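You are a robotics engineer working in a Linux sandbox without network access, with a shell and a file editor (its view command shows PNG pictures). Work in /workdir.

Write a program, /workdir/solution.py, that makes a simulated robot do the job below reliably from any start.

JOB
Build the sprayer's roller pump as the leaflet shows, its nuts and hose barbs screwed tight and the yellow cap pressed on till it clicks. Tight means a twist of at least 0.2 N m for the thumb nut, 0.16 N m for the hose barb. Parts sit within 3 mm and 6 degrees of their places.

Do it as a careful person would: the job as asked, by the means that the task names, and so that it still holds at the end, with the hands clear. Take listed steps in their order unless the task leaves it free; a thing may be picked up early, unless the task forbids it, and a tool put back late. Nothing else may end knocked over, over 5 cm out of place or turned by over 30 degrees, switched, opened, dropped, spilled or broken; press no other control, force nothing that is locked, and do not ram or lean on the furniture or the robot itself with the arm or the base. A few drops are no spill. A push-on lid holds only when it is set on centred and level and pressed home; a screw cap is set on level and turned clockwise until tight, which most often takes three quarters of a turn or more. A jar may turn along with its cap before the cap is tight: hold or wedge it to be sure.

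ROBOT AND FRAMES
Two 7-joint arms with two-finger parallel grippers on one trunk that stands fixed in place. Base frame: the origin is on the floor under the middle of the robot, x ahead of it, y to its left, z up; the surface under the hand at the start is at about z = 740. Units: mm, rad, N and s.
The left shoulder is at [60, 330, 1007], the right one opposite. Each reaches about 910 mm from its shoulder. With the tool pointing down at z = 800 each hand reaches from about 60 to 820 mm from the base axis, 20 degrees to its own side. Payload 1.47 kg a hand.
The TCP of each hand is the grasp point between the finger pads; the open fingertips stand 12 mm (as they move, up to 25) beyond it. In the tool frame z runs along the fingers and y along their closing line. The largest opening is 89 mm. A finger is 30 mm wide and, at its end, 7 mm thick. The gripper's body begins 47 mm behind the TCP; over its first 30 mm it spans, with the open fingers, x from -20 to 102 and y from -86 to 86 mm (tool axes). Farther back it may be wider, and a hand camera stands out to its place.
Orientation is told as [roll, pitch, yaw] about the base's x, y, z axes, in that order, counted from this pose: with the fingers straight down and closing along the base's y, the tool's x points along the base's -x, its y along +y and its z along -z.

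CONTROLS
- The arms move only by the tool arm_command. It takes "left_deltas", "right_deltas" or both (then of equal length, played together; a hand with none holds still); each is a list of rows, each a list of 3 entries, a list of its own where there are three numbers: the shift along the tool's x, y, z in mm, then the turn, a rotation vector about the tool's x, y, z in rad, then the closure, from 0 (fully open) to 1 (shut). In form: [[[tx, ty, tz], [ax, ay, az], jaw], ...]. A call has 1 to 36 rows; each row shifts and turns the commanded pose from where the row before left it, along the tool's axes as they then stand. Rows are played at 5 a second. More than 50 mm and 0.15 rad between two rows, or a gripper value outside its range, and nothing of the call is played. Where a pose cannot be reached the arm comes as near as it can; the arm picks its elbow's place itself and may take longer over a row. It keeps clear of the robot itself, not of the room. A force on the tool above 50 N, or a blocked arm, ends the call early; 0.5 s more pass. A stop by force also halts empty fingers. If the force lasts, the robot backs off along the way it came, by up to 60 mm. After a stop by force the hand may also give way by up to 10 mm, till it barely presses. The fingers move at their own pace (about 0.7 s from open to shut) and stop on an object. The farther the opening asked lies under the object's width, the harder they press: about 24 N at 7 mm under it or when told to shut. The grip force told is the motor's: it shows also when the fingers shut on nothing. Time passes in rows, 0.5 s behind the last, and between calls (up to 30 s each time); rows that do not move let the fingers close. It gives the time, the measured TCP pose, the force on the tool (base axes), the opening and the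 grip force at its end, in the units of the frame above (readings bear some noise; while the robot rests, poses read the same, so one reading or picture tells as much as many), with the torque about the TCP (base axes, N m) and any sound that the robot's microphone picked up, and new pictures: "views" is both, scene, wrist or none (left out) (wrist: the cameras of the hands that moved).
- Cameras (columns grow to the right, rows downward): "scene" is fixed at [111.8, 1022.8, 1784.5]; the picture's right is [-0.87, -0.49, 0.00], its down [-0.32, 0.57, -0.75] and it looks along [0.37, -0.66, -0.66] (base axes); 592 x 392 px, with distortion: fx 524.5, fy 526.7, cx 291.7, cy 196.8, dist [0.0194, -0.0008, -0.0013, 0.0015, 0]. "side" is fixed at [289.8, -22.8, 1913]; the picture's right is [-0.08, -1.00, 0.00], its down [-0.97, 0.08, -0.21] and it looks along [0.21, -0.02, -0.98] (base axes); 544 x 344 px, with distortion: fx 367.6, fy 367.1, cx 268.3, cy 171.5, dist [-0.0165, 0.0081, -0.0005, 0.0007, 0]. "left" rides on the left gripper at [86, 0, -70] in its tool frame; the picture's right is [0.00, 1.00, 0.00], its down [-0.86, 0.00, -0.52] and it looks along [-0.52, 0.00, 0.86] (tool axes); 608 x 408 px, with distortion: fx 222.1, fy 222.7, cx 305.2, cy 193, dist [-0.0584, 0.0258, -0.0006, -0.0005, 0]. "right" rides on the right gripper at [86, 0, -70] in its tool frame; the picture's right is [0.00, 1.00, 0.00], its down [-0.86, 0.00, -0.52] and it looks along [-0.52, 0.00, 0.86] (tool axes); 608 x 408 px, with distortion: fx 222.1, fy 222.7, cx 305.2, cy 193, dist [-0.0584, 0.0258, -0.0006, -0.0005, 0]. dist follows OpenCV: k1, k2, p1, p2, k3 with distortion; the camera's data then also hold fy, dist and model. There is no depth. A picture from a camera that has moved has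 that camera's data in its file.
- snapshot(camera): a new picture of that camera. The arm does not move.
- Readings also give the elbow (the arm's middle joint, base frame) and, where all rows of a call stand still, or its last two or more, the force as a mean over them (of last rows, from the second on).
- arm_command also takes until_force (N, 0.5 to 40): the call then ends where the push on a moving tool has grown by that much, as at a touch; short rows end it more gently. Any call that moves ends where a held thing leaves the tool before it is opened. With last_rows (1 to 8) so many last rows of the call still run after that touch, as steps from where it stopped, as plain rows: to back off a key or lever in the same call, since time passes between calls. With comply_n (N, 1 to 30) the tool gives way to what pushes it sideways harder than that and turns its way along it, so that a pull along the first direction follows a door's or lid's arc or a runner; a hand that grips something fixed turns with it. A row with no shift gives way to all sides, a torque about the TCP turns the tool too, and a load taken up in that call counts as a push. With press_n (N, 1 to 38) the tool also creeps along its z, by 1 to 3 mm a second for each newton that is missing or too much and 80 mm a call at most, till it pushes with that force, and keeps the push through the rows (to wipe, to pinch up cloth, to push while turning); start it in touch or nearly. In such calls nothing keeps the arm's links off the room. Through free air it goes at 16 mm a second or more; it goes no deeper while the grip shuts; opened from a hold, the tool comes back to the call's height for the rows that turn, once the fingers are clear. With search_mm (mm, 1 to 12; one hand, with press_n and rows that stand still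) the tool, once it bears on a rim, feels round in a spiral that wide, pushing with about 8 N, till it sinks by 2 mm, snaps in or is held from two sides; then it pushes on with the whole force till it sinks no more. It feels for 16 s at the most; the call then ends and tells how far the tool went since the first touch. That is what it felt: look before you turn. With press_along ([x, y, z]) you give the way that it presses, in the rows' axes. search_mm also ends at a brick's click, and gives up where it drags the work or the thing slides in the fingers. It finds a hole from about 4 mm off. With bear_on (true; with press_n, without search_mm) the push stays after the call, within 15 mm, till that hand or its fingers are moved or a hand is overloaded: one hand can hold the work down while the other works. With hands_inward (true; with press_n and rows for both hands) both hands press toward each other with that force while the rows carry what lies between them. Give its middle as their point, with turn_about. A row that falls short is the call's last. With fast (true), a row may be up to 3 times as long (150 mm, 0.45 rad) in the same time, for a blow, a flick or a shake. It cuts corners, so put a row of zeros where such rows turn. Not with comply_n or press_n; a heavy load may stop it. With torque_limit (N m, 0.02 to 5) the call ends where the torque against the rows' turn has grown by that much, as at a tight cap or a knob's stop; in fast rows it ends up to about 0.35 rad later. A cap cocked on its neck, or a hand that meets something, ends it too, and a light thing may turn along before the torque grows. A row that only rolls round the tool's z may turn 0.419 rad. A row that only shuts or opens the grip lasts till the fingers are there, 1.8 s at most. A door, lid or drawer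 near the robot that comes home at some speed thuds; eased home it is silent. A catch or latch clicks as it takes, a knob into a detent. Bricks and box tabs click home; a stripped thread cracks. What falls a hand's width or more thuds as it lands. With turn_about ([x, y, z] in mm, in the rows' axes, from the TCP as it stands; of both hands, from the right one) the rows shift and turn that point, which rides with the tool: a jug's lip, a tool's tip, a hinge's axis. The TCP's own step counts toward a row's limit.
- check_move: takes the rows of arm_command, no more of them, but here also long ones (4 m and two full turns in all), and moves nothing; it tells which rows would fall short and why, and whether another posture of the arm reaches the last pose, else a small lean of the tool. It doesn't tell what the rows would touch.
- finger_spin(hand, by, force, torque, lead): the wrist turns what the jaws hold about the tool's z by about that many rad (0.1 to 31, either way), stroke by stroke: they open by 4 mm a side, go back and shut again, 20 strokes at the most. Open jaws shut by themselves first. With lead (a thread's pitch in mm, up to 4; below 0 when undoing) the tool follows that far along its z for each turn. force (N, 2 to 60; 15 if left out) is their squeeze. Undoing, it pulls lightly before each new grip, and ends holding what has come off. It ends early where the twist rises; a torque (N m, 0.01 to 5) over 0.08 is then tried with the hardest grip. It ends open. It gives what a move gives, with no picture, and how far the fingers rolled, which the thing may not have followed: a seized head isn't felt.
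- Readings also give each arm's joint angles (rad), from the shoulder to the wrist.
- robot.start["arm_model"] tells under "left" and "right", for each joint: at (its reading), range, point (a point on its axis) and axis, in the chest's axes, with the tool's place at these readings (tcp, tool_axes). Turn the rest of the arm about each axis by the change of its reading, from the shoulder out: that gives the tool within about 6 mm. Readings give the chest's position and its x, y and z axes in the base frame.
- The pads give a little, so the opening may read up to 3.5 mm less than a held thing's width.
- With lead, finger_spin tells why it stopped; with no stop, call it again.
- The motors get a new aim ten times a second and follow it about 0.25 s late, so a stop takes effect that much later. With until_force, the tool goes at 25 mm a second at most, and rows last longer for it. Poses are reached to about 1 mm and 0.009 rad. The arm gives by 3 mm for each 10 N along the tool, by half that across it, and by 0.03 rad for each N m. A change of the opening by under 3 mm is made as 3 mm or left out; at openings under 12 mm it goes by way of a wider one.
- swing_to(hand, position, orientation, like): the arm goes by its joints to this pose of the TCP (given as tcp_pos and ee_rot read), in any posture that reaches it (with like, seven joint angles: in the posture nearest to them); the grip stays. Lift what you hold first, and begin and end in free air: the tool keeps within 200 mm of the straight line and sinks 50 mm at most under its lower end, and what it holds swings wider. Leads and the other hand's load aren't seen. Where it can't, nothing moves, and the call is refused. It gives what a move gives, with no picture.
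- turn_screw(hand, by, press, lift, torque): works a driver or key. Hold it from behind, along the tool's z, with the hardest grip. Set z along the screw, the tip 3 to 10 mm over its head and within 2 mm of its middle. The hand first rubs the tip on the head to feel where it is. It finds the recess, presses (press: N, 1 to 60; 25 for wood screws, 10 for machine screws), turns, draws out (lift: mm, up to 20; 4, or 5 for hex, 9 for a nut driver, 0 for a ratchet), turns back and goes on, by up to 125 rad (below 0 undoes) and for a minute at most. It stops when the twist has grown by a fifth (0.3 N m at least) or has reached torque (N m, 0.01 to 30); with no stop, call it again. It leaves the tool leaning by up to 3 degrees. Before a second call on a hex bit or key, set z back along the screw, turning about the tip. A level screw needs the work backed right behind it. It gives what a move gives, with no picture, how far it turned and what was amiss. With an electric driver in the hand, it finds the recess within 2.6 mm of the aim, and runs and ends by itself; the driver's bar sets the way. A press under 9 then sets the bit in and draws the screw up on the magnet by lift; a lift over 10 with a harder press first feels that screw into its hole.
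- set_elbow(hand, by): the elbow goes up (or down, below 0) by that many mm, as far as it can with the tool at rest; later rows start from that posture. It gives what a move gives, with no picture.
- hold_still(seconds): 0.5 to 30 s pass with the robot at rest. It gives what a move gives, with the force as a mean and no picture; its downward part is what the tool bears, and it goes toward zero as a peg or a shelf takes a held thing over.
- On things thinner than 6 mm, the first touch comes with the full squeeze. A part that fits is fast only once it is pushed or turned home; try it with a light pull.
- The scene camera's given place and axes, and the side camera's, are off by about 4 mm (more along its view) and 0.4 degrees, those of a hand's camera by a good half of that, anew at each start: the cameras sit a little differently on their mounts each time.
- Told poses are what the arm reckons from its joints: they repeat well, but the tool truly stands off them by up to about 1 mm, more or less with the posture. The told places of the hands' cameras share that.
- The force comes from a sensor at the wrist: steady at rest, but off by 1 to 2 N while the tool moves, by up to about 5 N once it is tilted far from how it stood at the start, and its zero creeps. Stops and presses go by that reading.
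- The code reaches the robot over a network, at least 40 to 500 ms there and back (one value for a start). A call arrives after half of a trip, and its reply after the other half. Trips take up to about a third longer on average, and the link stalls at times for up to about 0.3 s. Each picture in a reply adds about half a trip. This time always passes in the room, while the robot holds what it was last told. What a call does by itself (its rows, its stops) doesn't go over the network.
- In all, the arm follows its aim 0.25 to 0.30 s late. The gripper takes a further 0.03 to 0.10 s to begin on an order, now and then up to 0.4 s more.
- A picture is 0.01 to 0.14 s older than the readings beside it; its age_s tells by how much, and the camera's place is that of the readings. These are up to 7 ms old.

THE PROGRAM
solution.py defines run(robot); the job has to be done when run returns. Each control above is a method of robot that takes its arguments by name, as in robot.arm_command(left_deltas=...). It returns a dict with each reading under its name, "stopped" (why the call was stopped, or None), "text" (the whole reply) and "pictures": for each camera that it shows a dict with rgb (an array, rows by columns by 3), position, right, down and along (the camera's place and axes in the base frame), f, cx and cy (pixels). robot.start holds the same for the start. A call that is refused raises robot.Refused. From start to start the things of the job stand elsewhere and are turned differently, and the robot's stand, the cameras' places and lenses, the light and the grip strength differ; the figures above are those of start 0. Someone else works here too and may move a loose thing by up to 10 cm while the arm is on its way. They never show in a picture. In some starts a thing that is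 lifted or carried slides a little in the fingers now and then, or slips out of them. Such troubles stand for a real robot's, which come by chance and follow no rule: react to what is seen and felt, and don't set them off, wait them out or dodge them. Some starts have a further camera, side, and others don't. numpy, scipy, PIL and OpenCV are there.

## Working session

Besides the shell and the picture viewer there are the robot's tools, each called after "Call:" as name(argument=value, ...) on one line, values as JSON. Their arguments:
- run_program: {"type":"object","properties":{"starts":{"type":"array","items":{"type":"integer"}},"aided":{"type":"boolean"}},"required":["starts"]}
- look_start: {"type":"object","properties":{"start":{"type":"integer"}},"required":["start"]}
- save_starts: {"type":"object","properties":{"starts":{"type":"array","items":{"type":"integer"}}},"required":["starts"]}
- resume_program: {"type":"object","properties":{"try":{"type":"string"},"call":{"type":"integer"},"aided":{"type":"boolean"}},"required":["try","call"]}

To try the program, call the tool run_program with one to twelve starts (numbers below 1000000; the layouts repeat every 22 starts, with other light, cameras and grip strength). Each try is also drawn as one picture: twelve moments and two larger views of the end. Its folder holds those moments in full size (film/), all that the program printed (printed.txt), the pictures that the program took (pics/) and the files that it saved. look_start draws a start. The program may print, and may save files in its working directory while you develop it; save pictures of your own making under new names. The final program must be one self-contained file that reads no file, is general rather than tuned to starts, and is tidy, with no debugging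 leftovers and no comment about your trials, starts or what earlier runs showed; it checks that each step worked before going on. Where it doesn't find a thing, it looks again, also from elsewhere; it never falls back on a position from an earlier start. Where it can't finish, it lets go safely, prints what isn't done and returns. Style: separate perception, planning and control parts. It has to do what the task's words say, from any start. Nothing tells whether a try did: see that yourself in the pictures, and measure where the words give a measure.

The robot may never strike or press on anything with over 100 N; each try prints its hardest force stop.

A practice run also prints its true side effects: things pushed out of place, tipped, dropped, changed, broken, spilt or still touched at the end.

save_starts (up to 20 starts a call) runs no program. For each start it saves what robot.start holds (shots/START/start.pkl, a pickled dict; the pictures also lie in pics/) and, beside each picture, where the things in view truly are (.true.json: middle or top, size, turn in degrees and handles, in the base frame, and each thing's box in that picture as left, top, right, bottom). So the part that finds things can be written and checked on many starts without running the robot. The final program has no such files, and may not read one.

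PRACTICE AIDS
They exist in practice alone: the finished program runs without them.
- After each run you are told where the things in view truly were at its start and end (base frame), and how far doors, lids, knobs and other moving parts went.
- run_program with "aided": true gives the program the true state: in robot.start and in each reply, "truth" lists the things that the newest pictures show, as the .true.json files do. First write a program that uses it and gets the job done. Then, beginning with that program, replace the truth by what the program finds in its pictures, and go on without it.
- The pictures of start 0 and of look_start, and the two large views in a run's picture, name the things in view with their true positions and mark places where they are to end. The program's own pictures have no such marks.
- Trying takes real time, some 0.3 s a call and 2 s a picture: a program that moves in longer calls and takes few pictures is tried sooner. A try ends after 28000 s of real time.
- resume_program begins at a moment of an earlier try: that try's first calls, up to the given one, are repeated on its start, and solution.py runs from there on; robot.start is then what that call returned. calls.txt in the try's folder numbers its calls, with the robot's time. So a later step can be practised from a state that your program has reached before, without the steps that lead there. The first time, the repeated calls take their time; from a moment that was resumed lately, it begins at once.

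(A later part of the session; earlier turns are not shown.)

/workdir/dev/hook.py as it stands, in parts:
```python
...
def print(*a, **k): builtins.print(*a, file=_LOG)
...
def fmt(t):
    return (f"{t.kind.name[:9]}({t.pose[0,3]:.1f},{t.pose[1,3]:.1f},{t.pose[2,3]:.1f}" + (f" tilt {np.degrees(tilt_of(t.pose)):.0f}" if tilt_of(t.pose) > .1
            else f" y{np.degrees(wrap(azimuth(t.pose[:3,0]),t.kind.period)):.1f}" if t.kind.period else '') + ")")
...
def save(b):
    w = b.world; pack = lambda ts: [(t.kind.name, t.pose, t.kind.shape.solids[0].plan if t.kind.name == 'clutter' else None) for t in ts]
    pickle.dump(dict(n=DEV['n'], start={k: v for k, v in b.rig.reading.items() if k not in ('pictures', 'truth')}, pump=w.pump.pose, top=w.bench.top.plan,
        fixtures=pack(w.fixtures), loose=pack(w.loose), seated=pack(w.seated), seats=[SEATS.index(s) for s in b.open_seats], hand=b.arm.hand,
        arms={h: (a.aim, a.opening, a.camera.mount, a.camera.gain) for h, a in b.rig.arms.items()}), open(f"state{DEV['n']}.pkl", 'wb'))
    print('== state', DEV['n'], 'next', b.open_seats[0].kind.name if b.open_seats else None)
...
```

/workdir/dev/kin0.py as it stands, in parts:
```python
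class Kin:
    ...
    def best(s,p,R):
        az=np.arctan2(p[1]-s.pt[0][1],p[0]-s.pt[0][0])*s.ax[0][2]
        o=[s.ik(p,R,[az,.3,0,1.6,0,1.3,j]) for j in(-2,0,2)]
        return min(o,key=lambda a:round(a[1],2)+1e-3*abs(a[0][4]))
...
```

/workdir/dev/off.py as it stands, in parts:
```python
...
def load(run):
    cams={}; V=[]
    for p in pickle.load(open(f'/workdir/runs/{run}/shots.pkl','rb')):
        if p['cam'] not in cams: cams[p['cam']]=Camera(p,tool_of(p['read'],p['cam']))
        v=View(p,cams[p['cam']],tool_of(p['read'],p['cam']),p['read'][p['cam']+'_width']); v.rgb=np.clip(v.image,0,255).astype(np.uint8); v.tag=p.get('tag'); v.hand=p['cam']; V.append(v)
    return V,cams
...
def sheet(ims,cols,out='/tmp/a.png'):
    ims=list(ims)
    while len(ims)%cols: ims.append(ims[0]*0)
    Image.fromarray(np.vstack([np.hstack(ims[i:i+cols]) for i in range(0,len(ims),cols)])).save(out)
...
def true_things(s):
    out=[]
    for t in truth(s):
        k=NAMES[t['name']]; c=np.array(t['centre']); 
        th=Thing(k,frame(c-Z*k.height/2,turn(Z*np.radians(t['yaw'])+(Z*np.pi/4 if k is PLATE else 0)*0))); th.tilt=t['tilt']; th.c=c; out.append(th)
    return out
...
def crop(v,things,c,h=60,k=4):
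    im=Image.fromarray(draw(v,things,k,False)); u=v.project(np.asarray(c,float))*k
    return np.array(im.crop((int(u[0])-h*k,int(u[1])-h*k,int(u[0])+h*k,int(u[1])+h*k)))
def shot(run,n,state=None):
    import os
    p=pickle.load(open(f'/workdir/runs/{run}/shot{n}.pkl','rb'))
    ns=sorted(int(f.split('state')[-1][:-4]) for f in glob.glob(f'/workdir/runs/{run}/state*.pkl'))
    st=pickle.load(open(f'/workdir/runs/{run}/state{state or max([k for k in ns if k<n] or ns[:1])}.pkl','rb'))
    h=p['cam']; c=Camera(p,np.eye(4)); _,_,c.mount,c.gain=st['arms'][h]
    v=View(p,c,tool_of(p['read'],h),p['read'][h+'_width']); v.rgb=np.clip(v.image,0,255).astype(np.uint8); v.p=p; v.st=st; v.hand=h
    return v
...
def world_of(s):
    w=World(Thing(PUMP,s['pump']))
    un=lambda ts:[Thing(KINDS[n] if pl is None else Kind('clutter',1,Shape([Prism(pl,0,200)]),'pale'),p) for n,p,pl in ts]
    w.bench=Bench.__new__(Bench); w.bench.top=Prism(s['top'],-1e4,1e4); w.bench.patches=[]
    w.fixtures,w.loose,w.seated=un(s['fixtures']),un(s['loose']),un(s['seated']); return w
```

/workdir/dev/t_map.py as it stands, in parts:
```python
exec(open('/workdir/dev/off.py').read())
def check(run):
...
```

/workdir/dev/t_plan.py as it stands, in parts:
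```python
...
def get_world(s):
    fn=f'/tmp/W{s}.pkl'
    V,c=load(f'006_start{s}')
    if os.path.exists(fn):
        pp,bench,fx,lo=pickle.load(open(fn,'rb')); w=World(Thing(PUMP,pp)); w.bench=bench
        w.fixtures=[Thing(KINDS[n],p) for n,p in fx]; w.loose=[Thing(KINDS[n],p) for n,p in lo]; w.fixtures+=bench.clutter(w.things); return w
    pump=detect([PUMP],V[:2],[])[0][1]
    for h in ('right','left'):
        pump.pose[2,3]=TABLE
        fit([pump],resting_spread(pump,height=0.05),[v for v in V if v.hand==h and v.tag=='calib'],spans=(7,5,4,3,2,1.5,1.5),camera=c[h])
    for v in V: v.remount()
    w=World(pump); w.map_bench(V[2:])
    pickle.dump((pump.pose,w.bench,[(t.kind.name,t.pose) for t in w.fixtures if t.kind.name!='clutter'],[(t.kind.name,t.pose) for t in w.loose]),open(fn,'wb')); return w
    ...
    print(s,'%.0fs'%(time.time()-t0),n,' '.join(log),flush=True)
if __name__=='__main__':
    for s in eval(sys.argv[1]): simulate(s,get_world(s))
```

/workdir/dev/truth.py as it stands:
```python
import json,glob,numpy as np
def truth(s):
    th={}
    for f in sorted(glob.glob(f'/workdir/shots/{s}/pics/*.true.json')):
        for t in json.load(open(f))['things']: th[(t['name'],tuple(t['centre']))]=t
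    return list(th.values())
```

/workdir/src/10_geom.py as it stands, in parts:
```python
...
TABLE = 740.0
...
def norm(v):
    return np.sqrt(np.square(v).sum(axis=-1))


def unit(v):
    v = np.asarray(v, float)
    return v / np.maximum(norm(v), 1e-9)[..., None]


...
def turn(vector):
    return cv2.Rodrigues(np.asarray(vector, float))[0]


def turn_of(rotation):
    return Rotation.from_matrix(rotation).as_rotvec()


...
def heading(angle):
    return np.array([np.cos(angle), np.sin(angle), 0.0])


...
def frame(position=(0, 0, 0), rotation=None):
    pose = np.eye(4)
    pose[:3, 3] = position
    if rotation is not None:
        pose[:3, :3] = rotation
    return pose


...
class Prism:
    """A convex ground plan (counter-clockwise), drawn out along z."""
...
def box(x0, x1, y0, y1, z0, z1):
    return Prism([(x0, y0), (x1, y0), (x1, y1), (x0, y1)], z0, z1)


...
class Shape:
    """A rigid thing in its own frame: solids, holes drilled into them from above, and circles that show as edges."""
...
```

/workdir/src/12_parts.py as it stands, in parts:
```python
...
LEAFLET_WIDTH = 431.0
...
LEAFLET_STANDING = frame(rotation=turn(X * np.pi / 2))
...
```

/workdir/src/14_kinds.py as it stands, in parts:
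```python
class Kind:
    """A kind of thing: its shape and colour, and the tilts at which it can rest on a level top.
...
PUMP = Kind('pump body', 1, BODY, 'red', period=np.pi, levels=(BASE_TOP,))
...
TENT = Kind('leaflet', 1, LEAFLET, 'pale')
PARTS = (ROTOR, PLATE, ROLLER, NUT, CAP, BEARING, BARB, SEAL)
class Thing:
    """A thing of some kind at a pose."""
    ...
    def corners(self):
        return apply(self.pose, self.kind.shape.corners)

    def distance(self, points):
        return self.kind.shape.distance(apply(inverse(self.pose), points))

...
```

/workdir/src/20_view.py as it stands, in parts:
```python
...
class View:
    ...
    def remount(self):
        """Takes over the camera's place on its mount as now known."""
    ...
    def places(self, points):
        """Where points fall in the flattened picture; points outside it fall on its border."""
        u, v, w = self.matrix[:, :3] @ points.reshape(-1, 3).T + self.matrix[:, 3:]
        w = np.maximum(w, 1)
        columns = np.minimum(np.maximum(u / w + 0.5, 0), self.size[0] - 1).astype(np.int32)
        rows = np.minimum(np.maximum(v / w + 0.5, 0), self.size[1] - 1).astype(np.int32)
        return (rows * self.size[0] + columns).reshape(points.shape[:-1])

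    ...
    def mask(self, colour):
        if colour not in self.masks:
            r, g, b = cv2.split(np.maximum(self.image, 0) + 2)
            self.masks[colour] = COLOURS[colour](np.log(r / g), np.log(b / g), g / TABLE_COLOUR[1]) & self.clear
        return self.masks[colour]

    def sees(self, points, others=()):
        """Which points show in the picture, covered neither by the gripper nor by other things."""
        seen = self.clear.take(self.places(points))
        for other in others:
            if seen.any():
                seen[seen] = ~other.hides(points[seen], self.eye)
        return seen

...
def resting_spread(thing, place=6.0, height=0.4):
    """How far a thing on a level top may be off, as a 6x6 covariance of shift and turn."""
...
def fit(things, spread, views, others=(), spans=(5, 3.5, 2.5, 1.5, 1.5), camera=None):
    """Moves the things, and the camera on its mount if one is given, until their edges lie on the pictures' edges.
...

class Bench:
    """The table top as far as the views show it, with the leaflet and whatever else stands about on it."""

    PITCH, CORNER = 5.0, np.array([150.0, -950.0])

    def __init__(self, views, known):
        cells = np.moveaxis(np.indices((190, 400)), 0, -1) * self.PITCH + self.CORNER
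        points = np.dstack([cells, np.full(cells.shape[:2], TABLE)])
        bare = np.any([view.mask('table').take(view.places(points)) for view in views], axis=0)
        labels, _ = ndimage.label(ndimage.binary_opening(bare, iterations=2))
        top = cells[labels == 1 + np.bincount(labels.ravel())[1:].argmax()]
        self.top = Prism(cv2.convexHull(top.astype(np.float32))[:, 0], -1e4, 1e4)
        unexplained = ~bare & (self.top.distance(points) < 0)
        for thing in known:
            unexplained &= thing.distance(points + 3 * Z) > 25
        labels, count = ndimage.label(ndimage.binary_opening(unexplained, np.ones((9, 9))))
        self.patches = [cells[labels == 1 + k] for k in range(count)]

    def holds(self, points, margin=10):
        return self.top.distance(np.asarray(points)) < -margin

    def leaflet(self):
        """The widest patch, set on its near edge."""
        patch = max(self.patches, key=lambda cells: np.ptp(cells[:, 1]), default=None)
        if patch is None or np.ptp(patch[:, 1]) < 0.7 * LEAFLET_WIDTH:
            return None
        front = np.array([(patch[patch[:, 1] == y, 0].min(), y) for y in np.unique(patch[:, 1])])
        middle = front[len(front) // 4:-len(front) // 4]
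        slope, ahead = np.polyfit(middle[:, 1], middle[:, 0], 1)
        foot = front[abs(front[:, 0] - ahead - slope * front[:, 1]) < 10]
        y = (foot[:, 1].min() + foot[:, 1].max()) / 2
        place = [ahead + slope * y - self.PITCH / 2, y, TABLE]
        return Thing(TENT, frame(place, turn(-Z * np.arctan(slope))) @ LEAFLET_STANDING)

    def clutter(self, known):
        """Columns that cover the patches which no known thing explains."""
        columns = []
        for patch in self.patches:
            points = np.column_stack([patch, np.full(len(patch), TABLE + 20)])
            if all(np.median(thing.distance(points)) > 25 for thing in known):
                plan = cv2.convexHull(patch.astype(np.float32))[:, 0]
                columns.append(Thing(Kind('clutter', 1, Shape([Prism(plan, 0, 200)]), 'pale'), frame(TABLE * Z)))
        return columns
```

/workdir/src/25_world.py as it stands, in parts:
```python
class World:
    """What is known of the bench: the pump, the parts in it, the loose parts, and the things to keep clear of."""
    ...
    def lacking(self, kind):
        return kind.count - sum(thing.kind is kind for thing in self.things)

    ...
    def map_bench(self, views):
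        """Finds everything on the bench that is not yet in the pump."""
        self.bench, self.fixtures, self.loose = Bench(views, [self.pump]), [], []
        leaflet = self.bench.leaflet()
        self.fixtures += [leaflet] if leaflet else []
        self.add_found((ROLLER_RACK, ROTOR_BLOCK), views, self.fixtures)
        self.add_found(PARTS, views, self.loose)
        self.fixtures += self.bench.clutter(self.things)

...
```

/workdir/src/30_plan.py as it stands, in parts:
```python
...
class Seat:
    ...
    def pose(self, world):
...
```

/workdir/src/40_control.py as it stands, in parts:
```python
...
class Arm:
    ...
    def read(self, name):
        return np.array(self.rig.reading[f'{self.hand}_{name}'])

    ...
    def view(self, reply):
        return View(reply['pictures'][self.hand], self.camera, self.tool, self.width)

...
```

```bash
cd /workdir; cat > dev/see.py <<'EOF'
exec(open('/workdir/dev/off.py').read())
def shots(run): return sorted(int(f.split('shot')[-1][:-4]) for f in glob.glob(f'/workdir/runs/{run}/shot*.pkl'))
def around(run,c,upto=1e9,since=0,count=6,h=45,k=4):
    V=[shot(run,n) for n in shots(run) if since<=n<=upto]; c=np.array(c,float)
    V=sorted([v for v in V if v.sees(c[None])[0]],key=lambda v:norm(v.eye-c))[:count]
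    ims=[]
    for v in V:
        im=crop(v,world_of(v.st).things,c,h,k).copy(); cv2.putText(im,str(v.p['tag']),(5,15),0,0.5,(255,255,255)); ims.append(im)
    return ims
EOF
python - <<'EOF'
exec(open('/workdir/dev/see.py').read())
a=around('016_start16',(725,176,744),count=4); b=around('016_start9',(781,387,745),count=4)
c=around('016_start16',(939,-530,744),count=2); d=around('016_start9',(935,-369,745),count=2)
sheet(a+b+c+d,4)
EOF
```

```text
(no output)
```

View /tmp/a.png

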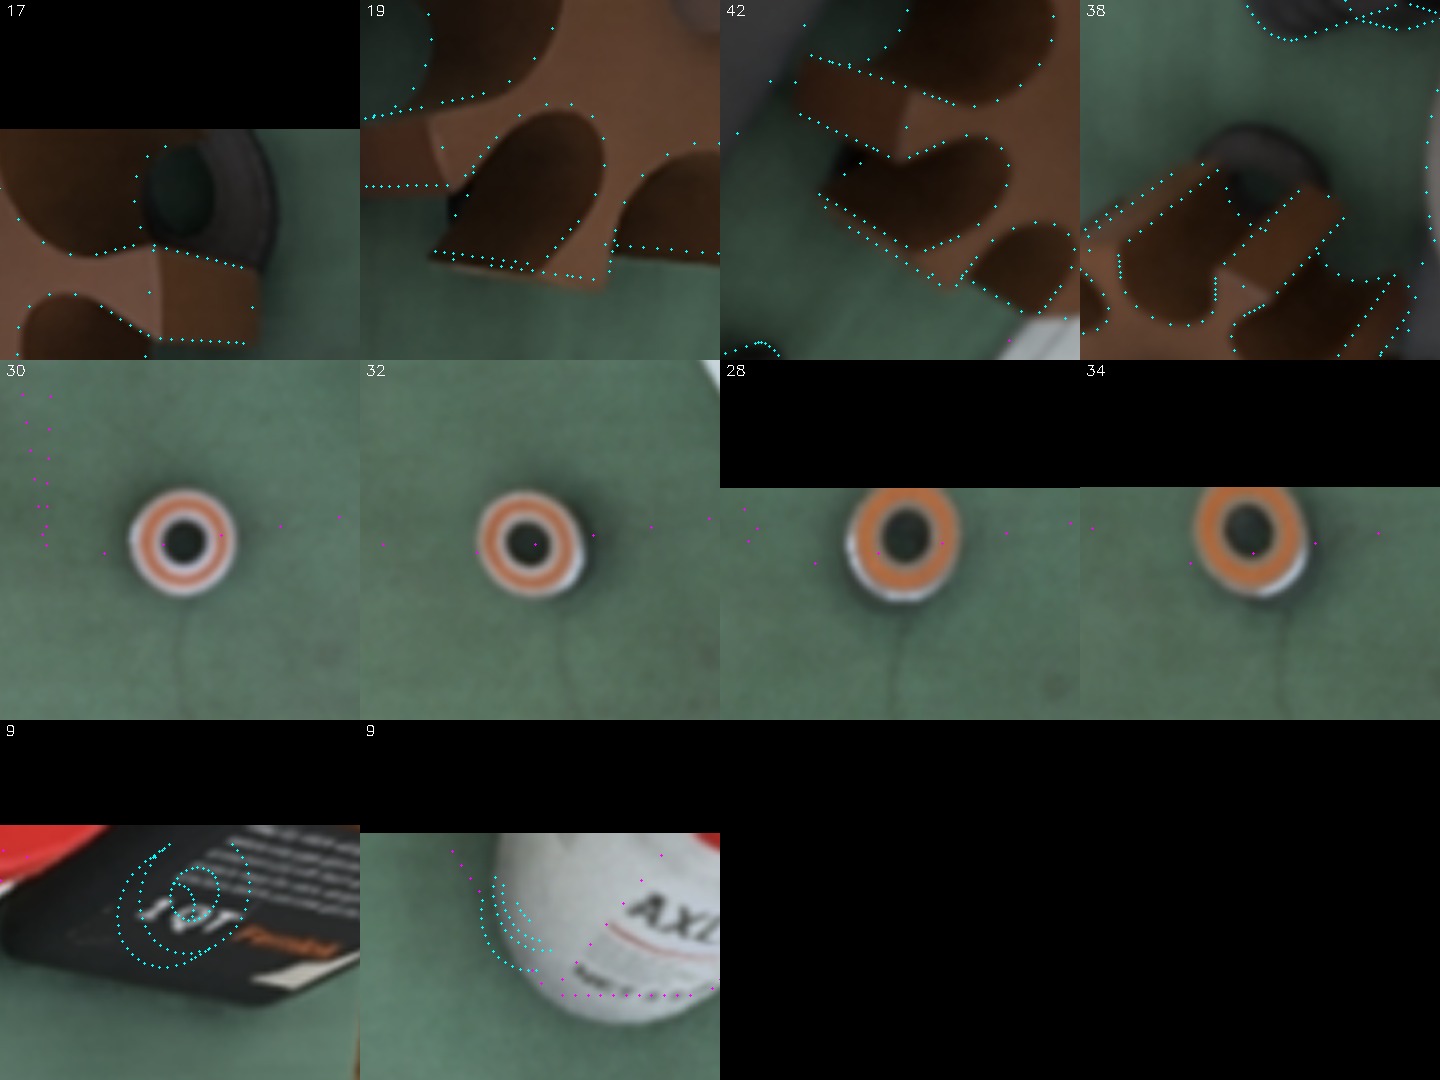

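```bash
cd /workdir; python - <<'EOF'
exec(open('/workdir/dev/see.py').read())
def top_view(run,k=0.55):
    V=[shot(run,n) for n in shots(run) if n<=42]; w=world_of(V[0].st)
    xs,ys=np.meshgrid(np.arange(1100,200,-1/k),np.arange(850,-850,-1/k),indexing='ij')
    P=np.dstack([xs,ys,xs*0+TABLE]); im=np.zeros(xs.shape+(3,),np.uint8); best=np.zeros(xs.shape)
    for v in V:
        pl=v.places(P); ok=v.clear.take(pl); q=unit(v.eye-P)[...,2]*ok
        m=q>best; im[m]=v.rgb.reshape(-1,3)[pl][m]; best[m]=q[m]
    px=lambda p:np.stack([(850-p[...,1])*k,(1100-p[...,0])*k],-1).astype(np.int32)
    for t in w.things:
        cv2.polylines(im,[cv2.convexHull(px(t.corners))],True,(255,0,255) if t in w.fixtures else (0,255,255),1)
    cv2.polylines(im,[px(w.bench.top.plan)],True,(255,255,0),1)
    return im
sheet([top_view('016_start%d'%s) for s in (9,16,4,18)],2)
EOF
```

```text
(no output)
```

View /tmp/a.png

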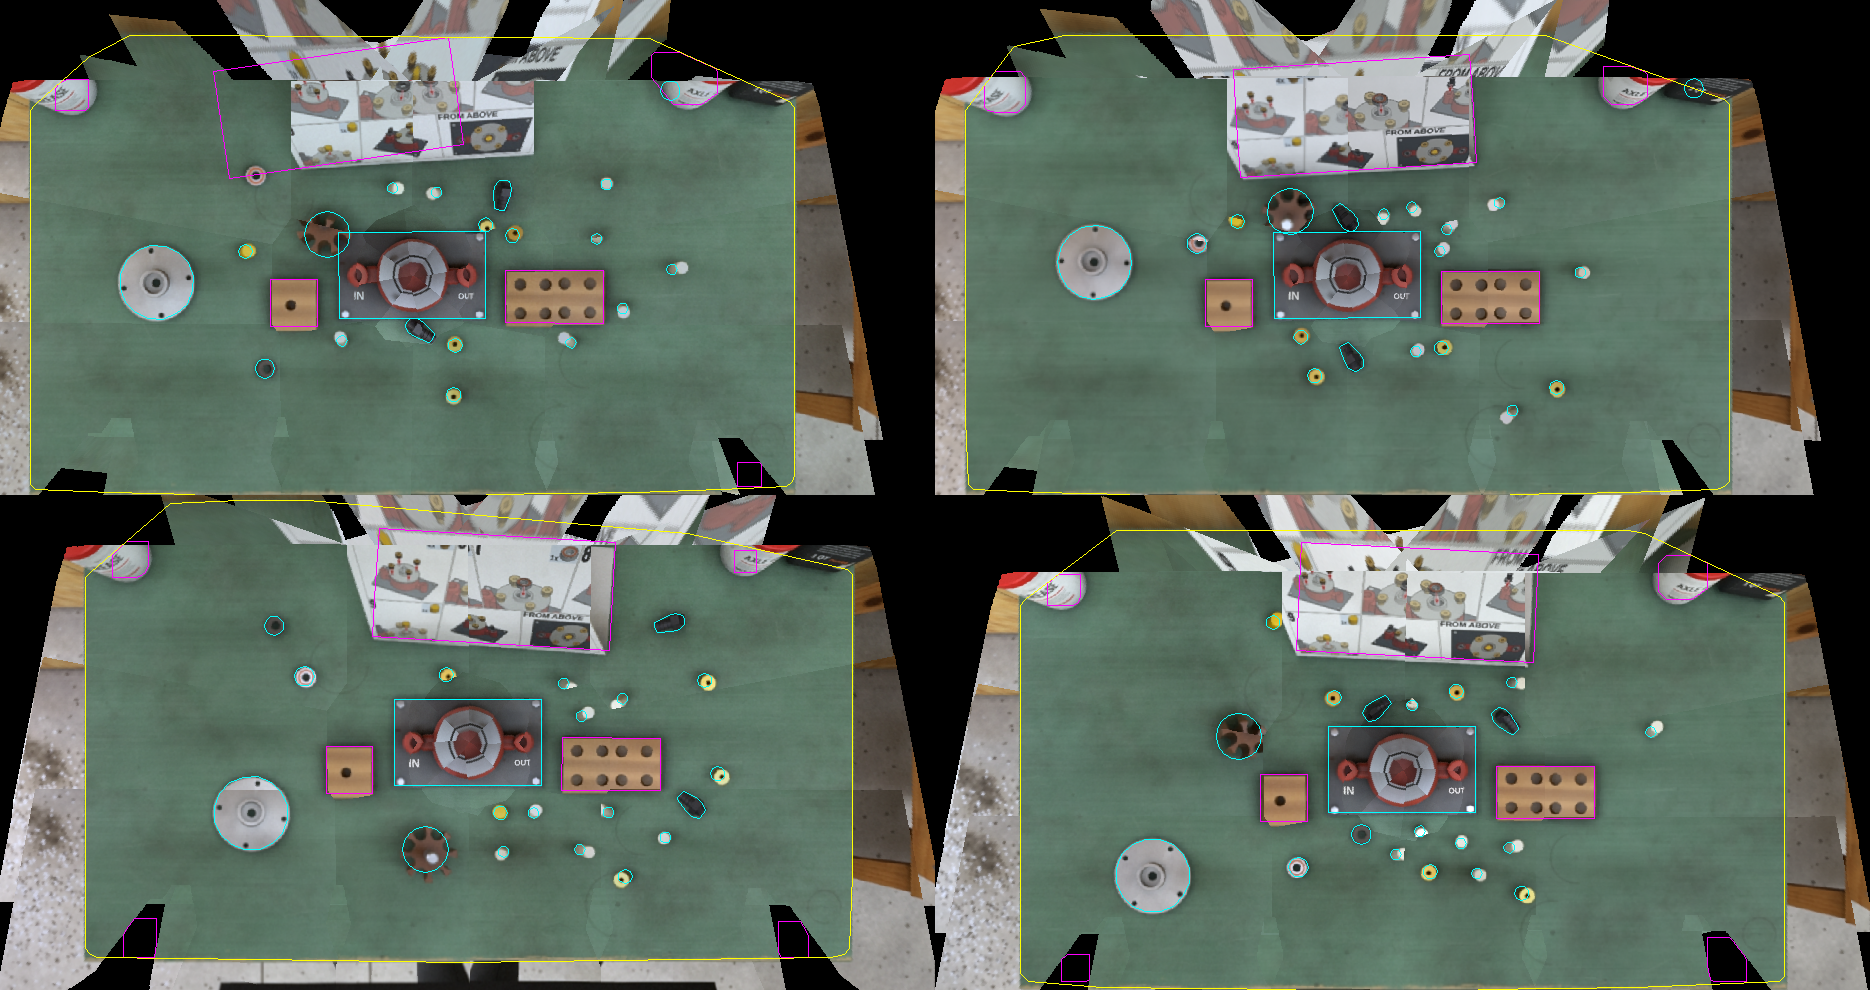

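```bash
cd /workdir; python - <<'EOF'
import re
p='src/20_view.py'; s=open(p).read()
a=s.index('class Bench:')
s=s[:a]+'''class Bench:
    """The table top as far as the views show it, with the leaflet and whatever else stands about on it."""

    PITCH, CORNER = 5.0, np.array([150.0, -950.0, TABLE])

    def __init__(self, views):
        self.cells = self.grid(190, 400) + self.CORNER
        bare = np.any([view.mask('table').take(view.places(self.cells)) for view in views], axis=0)
        labels, _ = ndimage.label(ndimage.binary_opening(bare, iterations=2))
        top = self.cells[labels == 1 + np.bincount(labels.ravel(), minlength=2)[1:].argmax()]
        self.top = Prism(cv2.convexHull(top[:, :2].astype(np.float32))[:, 0], -1e4, 1e4)
        self.covered = ~bare & (self.top.distance(self.cells) < 0)

    def grid(self, *counts):
        return np.moveaxis(np.indices((*counts, 1)), 0, -1)[:, :, 0] * self.PITCH

    def holds(self, points, margin=10):
        return self.top.distance(np.asarray(points)) < -margin

    def leaflet(self):
        """The leaflet is known by its foot edge, with covered table behind it and bare table before and beside it."""
        half, finds = LEAFLET_WIDTH / 2 - self.PITCH, []
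        for yaw in np.radians(np.arange(-45, 46)):
            local = (self.grid(101, 101) - [50 * self.PITCH, 50 * self.PITCH, 0]) @ turn(Z * yaw)
            under = box(0, 40, -half, half, -1, 1).distance(local) < 0
            around = (box(-25, 40, -half - 25, half + 25, -1, 1).distance(local) < 0) & ~under
            scores = cv2.filter2D(self.covered.astype(np.float32), -1, under / under.sum() - around / around.sum())
            finds.append((scores.max(), yaw, self.cells.reshape(-1, 3)[scores.argmax()]))
        score, yaw, place = max(finds, key=lambda find: find[0])
        return [Thing(TENT, frame(place - 2 * heading(yaw), turn(Z * yaw)) @ LEAFLET_STANDING)] * int(score > 0.6)

    def clutter(self, known):
        """Columns over the wider patches of covered table that no known thing explains."""
        unexplained = self.covered.copy()
        for thing in known:
            shadow = Prism(cv2.convexHull(thing.corners[:, :2].astype(np.float32))[:, 0], -1e4, 1e4)
            unexplained[unexplained] = shadow.distance(self.cells[unexplained]) > (90 if thing.kind is TENT else 15)
        labels, count = ndimage.label(ndimage.binary_opening(unexplained, np.ones((9, 9))))
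        plans = [cv2.convexHull(self.cells[labels == 1 + k, :2].astype(np.float32))[:, 0] for k in range(count)]
        return [Thing(Kind('clutter', 1, Shape([Prism(plan, 0, 200)]), 'pale'), frame(TABLE * Z)) for plan in plans]
'''
open(p,'w').write(s)
p='src/25_world.py'; s=open(p).read()
s=s.replace('''        self.bench, self.fixtures, self.loose = Bench(views, [self.pump]), [], []
        leaflet = self.bench.leaflet()
        self.fixtures += [leaflet] if leaflet else []
''','''        self.bench = Bench(views)
        self.fixtures, self.loose = self.bench.leaflet(), []
''')
open(p,'w').write(s)
EOF
cat > dev/surv.py <<'EOF'
exec(open('/workdir/dev/see.py').read())
import os
def survey_views(s):
    """views of the survey with calibrated mounts, and the pump"""
    if os.path.exists(f'/workdir/runs/016_start{s}/state42.pkl'):
        V=[shot(f'016_start{s}',n) for n in shots(f'016_start{s}')]; return V,Thing(PUMP,V[0].st['pump'])
    V,c=load(f'006_start{s}')
    pump=detect([PUMP],V[:2],[])[0][1]
    for h in ('right','left'):
        pump.pose[2,3]=TABLE
        fit([pump],resting_spread(pump,height=0.05),[v for v in V if v.hand==h and v.tag=='calib'],spans=(7,5,4,3,2,1.5,1.5),camera=c[h])
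    for v in V: v.remount()
    return V[2:],pump
ALL=[s for s in range(22) if s!=20]
def pack(w):
    p=lambda ts:[(t.kind.name,t.pose,t.kind.shape.solids[0].plan if t.kind.name=='clutter' else None) for t in ts]
    return dict(pump=w.pump.pose,top=w.bench.top.plan,fixtures=p(w.fixtures),loose=p(w.loose),seated=p(w.seated))
def top_view(V,w,k=0.4):
    xs,ys=np.meshgrid(np.arange(1100,300,-1/k),np.arange(750,-750,-1/k),indexing='ij')
    P=np.dstack([xs,ys,xs*0+TABLE]); im=np.zeros(xs.shape+(3,),np.uint8); best=np.zeros(xs.shape)
    for v in V:
        pl=v.places(P); ok=v.clear.take(pl); q=unit(v.eye-P)[...,2]*ok
        m=q>best; im[m]=v.rgb.reshape(-1,3)[pl][m]; best[m]=q[m]
    px=lambda p:np.stack([(750-p[...,1])*k,(1100-p[...,0])*k],-1).astype(np.int32)
    for t in w.things:
        cv2.polylines(im,[cv2.convexHull(px(t.corners))],True,(255,0,255) if t in w.fixtures else (0,255,255),1)
    cv2.polylines(im,[px(w.bench.top.plan)],True,(255,255,0),1)
    return im
if __name__=='__main__':
  _detect=detect
  for s in eval(sys.argv[1]):
    V,pump=survey_views(s); w=World(pump); SC=[]
    def detect(*a,**k):
        r=_detect(*a,**k); SC.extend(r); return r
    t0=time.time(); w.map_bench(V); dt=time.time()-t0
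    pickle.dump(pack(w),open(f'/workdir/dev/worlds/{s}.pkl','wb'))
    im=top_view(V,w); cv2.putText(im,str(s),(5,310),0,0.8,(255,255,255),2); Image.fromarray(im).save(f'/tmp/top{s}.png')
    out=[]
    for t in true_things(s):
        m=min([x for x in w.loose if x.kind is t.kind],key=lambda x:norm(x.middle-t.c),default=None)
        if not m or norm(m.middle-t.c)>3.2: out.append(f'{t.kind.name} true {t.c} got {fmt(m) if m else None}')
    print(s,'%.0fs'%dt,{k.name:w.lacking(k) for k in PARTS if w.lacking(k)},'low:',[fmt(t,sc) for sc,t in SC if t in w.things and sc<1.3],'unused:',[fmt(t,sc) for sc,t in SC if t not in w.things],out,flush=True)
EOF
mkdir -p dev/worlds; export OMP_NUM_THREADS=1; (python dev/surv.py "ALL[0::2]" > /tmp/o1 2>&1 & python dev/surv.py "ALL[1::2]" > /tmp/o2 2>&1; wait); cat /tmp/o1 /tmp/o2 | sort -n
```

```text
0 8s {} low: ['hose b[1.22](691.0,-51.4,756.5 tilt 98)'] unused: ['roller[0.76](533.9,-108.3,757.5 tilt 90)', 'hose b[0.79](571.7,80.0,747.9 y-6.9)', 'hose b[0.72](568.9,-74.1,747.9 y-7.6)'] []
1 18s {} low: ['rotor[1.28](726.2,122.9,740.2 y-8.1)', 'end pl[1.27](613.5,466.7,740.0 y-24.0)', 'bearin[1.28](721.1,323.7,738.8)', 'hose b[0.91](627.0,-368.9,756.1 tilt 97)'] unused: ['hose b[0.74](570.0,178.5,748.0 y5.6)', 'hose b[0.71](193.6,-30.2,756.4 tilt 98)'] []
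2 10s {} low: ['roller[1.30](815.7,-198.1,740.2)'] unused: ['hose b[0.76](570.9,179.3,748.0 y-11.1)', 'seal[0.71](567.9,21.4,748.0)'] []
3 9s {} low: ['block[1.23](422.1,213.7,739.9 y-11.0)', 'hose b[1.27](551.6,-342.9,756.2 tilt 97)'] unused: ['thumb [0.78](653.9,-248.3,762.9 tilt 180)'] []
4 9s {} low: ['end pl[1.29](521.3,393.2,739.5 y34.9)', 'roller[1.27](451.2,-65.4,739.7)'] unused: ['hose b[0.71](622.4,77.7,748.0 y-4.7)'] []
5 8s {} low: [] unused: ['hose b[0.79](570.8,180.9,748.0 y2.6)', 'seal[0.73](568.3,17.8,748.0)'] []
6 8s {} low: ['bearin[1.27](910.6,454.9,739.3)', 'hose b[1.28](706.9,220.2,756.6 tilt 98)'] unused: ['roller[0.76](528.5,262.8,757.4 tilt 90)', 'roller[0.74](553.2,296.1,747.9)', 'hose b[0.75](581.3,288.0,764.4 tilt 98)'] []
7 8s {} low: ['bearin[1.26](445.6,260.8,739.4)'] unused: ['roller[0.81](563.7,-116.9,757.2 tilt 90)', 'roller[0.74](558.6,88.6,757.4 tilt 90)', 'hose b[0.76](560.9,73.3,748.0 y9.2)', 'hose b[0.72](566.4,-76.0,748.0 y-8.7)'] []
8 11s {} low: ['bearin[1.23](808.5,578.2,739.8)'] unused: ['roller[0.80](531.2,273.4,757.5 tilt 90)', 'hose b[0.74](566.5,278.0,748.0 y5.9)'] []
9 9s {} low: ['bearin[1.23](780.1,387.7,739.8)', 'hose b[1.24](514.0,108.0,757.0 tilt 98)'] unused: ['roller[0.80](530.4,164.8,757.5 tilt 90)', 'hose b[0.76](571.4,179.9,748.0 y-6.4)', 'hose b[0.72](571.2,26.3,748.0 y-11.8)'] ['roller true [ 668. -237.  762.] got roller(665.7,-234.5,739.7)', 'roller true [ 612. -376.  762.] got roller(609.8,-371.9,739.9)']
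10 12s {} low: [] unused: ['hose b[0.77](572.1,78.6,748.0 y-4.3)', 'hose b[0.71](558.1,64.9,748.0 y0.0)'] []
11 13s {} low: ['bearin[1.19](843.2,402.0,740.4)', 'hose b[1.23](669.1,-270.5,756.5 tilt 98)', 'hose b[1.20](716.4,129.2,755.2 tilt 95)'] unused: ['roller[0.75](562.4,207.3,747.8)', 'roller[0.72](530.5,161.8,757.5 tilt 90)', 'hose b[0.78](572.4,178.5,748.0 y-11.9)'] []
12 17s {} low: ['end pl[1.28](710.8,579.6,740.1 y-20.1)', 'hose b[1.27](654.2,-37.3,757.7 tilt 98)'] unused: ['hose b[0.78](572.4,179.0,748.0 y6.7)'] []
13 16s {} low: ['end pl[1.13](625.0,543.6,740.3 y-21.7)'] unused: ['roller[0.71](534.1,-6.9,757.5 tilt 90)', 'hose b[0.78](578.2,12.7,764.3 tilt 97)', 'hose b[0.77](569.8,178.5,747.9 y16.4)'] []
14 9s {} low: ['roller[1.24](386.6,66.6,739.5)', 'bearin[1.26](658.7,483.8,740.0)'] unused: ['hose b[0.76](582.9,188.9,764.5 tilt 97)'] []
15 9s {} low: ['rotor[1.16](539.6,-96.9,747.8 y-21.2)', 'hose b[1.29](759.7,38.1,756.2 tilt 98)'] unused: [] []
16 22s {} low: ['end pl[1.25](623.2,559.4,739.9 y43.2)', 'hose b[1.20](684.3,87.0,756.6 tilt 98)', 'seal[0.92](939.2,-530.1,739.9)'] unused: ['hose b[0.79](570.9,179.3,748.0 y-6.6)', 'seal[0.76](724.5,176.2,739.9)', 'hose b[0.76](570.9,24.6,748.0 y-8.6)', 'hose b[0.72](193.0,41.4,756.5 tilt 97)'] ['seal true [725. 176. 744.] got seal(939.2,-530.1,739.9)']
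17 19s {} low: ['end pl[1.29](612.6,602.8,740.5 y11.7)', 'roller[1.13](445.6,134.2,739.8)'] unused: ['roller[0.87](201.3,-486.1,749.5 tilt 90)', 'roller[0.75](530.3,30.5,757.5 tilt 90)', 'roller[0.75](530.2,185.7,757.5 tilt 90)', 'hose b[0.75](580.0,190.2,764.4 tilt 97)'] []
18 10s {} low: ['hose b[1.21](695.9,67.0,756.0 tilt 97)'] unused: ['hose b[0.74](571.7,78.9,748.1 y-2.1)'] []
19 7s {} low: ['roller[1.26](510.2,-21.1,739.7)', 'roller[1.17](521.0,80.6,739.8)'] unused: ['hose b[0.77](622.2,128.2,747.9 y-4.3)'] []
21 8s {} low: [] unused: ['roller[0.73](530.1,-107.5,757.5 tilt 90)', 'roller[0.71](538.8,-117.6,757.6 tilt 90)', 'seal[0.73](566.8,-83.8,748.0)'] []
```

```bash
cd /workdir; python - <<'EOF'
from PIL import Image; import numpy as np
ims=[np.array(Image.open(f'/tmp/top{s}.png')) for s in range(22) if s!=20]
Image.fromarray(np.vstack([np.hstack(ims[i:i+3]) for i in range(0,12,3)])).save('/tmp/a.png')
Image.fromarray(np.vstack([np.hstack(ims[i:i+3]) for i in range(12,21,3)])).save('/tmp/b.png')
EOF
```

```text
(no output)
```

View /tmp/a.png

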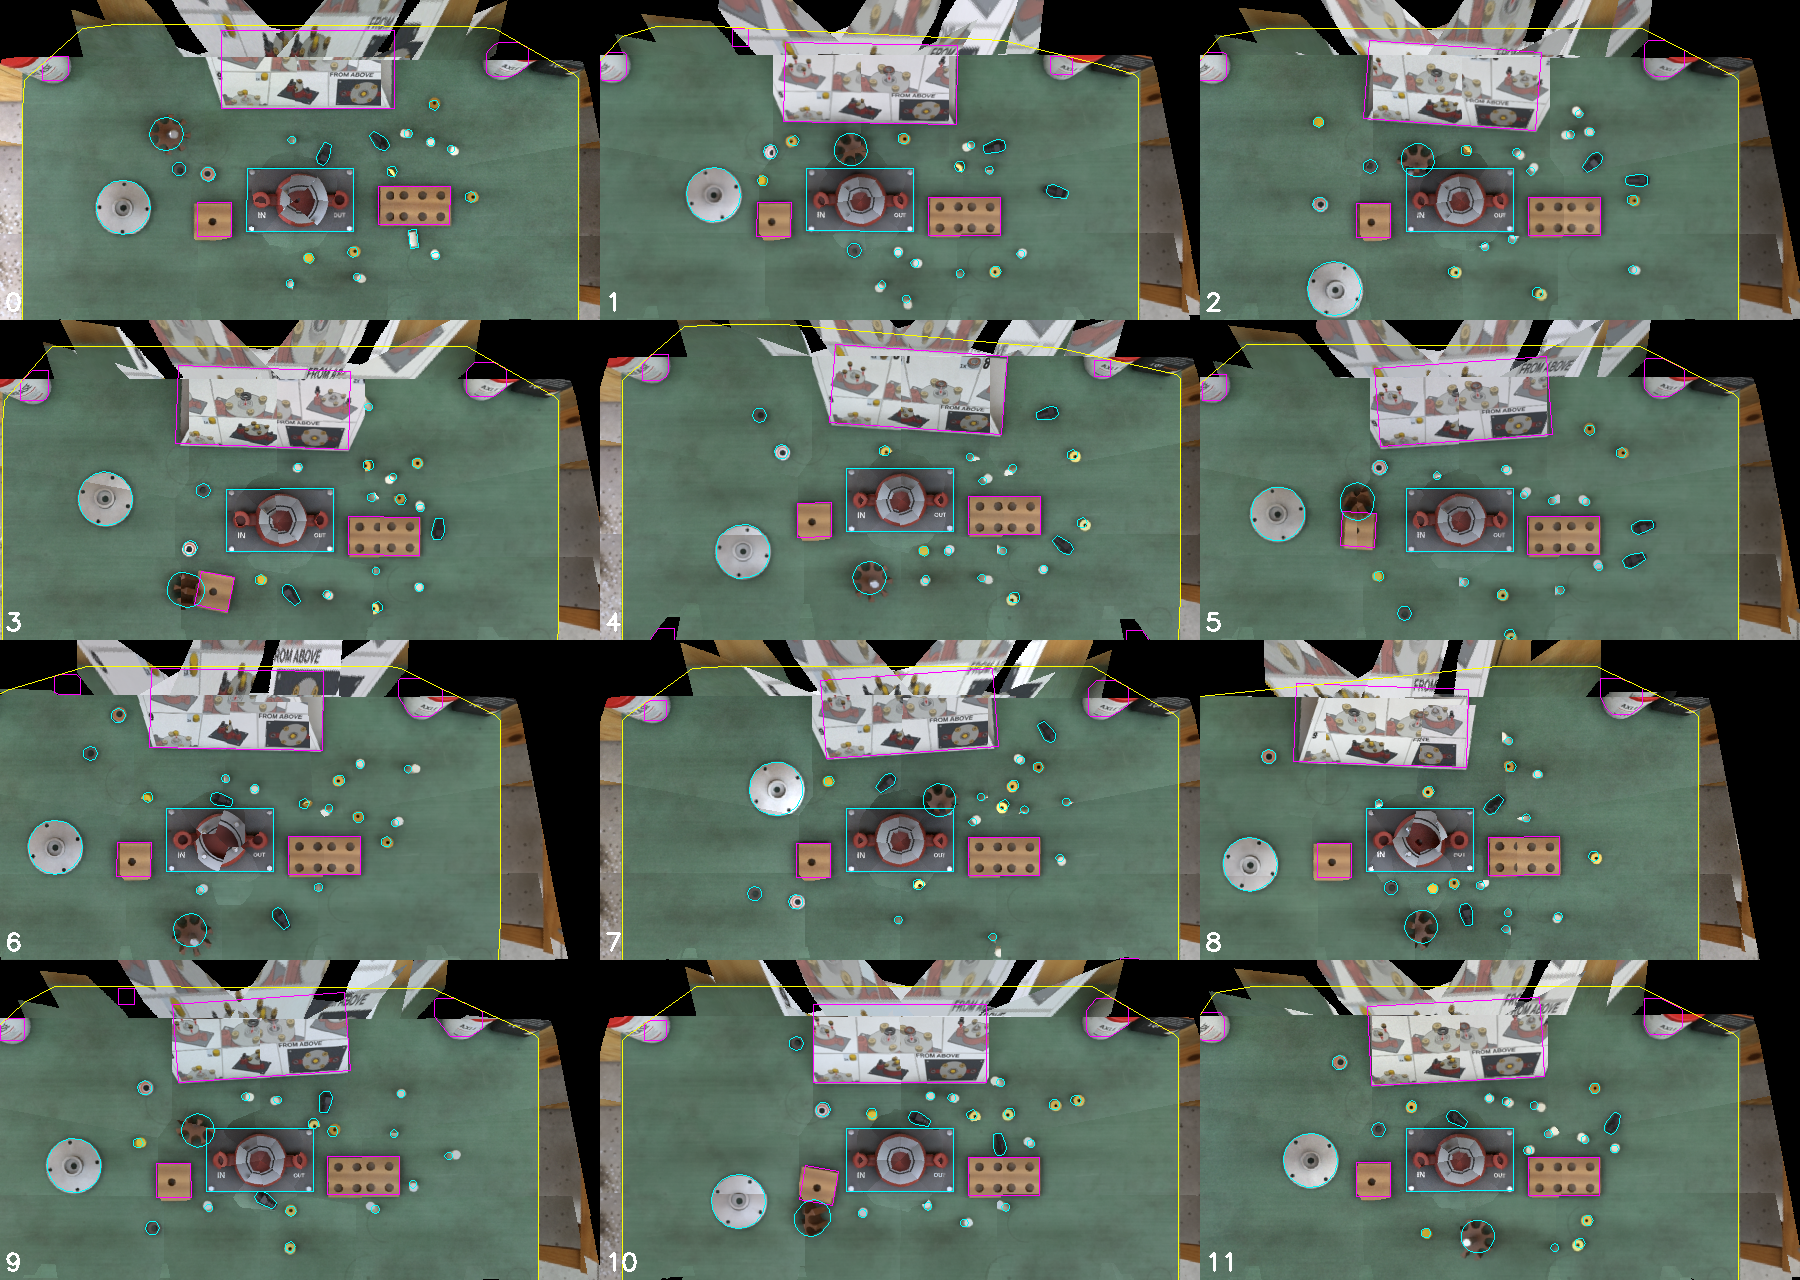

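View /tmp/b.png

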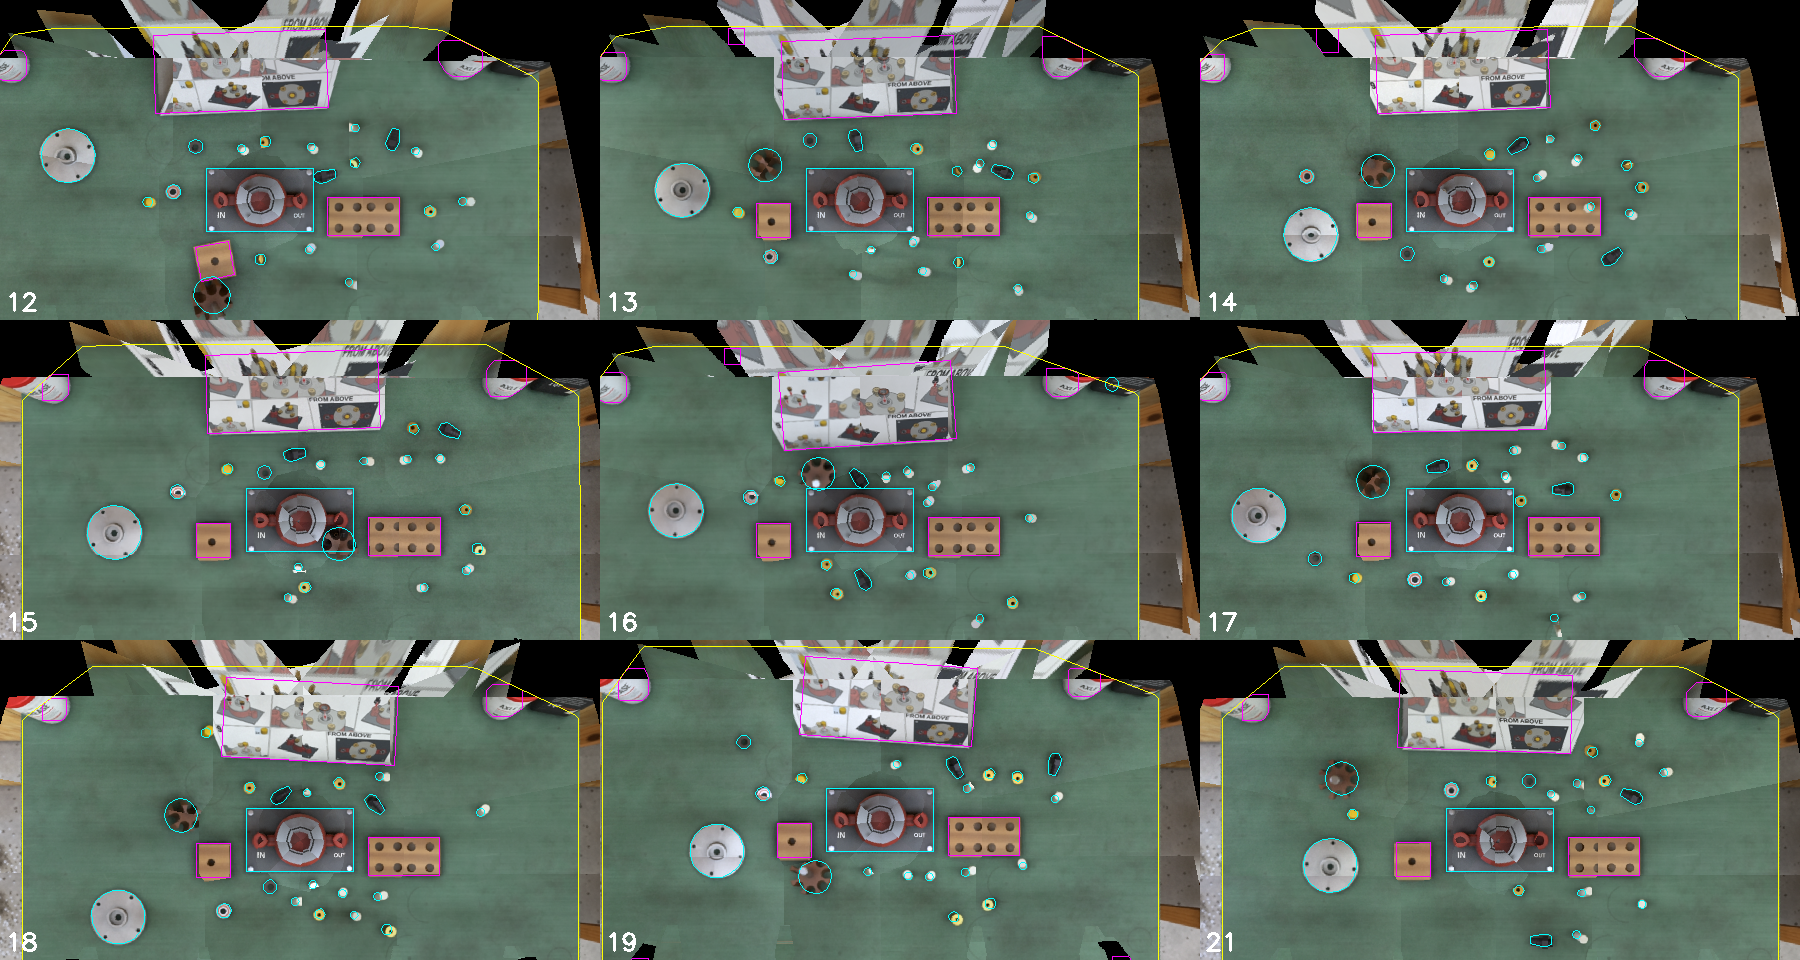

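```bash
cd /workdir; python - <<'EOF'
exec(open('/workdir/dev/see.py').read())
a=around('016_start1',(627,-369,750),count=4,h=40); b=around('016_start9',(612,-376,760),count=4,h=40)
sheet(a+b,4)
for s in (1,9,2,4):
    st=shot(f'016_start{s}',42).st
    for h in ('left','right'):
        m=st['arms'][h][2]; print(s,h,m[:3,3]-[86,0,-70],np.degrees(turn_of(m[:3,:3]@np.array([[0,1,0],[-.8575,0,-.5145],[-.5145,0,.8575]]))))
print(shots('016_start9'))
EOF
```

```text
1 left [ 1.51  0.79 -1.98] [ 0.24 -0.08 -0.05]
1 right [0.18 1.15 2.4 ] [ 0.04 -0.11 -0.08]
9 left [-5.32 -0.41  1.42] [-0.15 -0.11 -0.04]
9 right [-3.74 -1.19  0.64] [ 0.21 -0.2  -0.01]
2 left [-0.09  1.77 -5.01] [-0.04  0.05  0.01]
2 right [-0.21  1.45 -1.57] [-0.07 -0.33  0.  ]
4 left [-2.49 -1.71 -1.16] [-0.05  0.03 -0.02]
4 right [-0.05  1.29 -0.48] [ 0.01 -0.23  0.02]
[3, 5, 7, 9, 11, 13, 15, 17, 19, 21, 24, 26, 28, 30, 32, 34, 36, 38, 40, 42]
```

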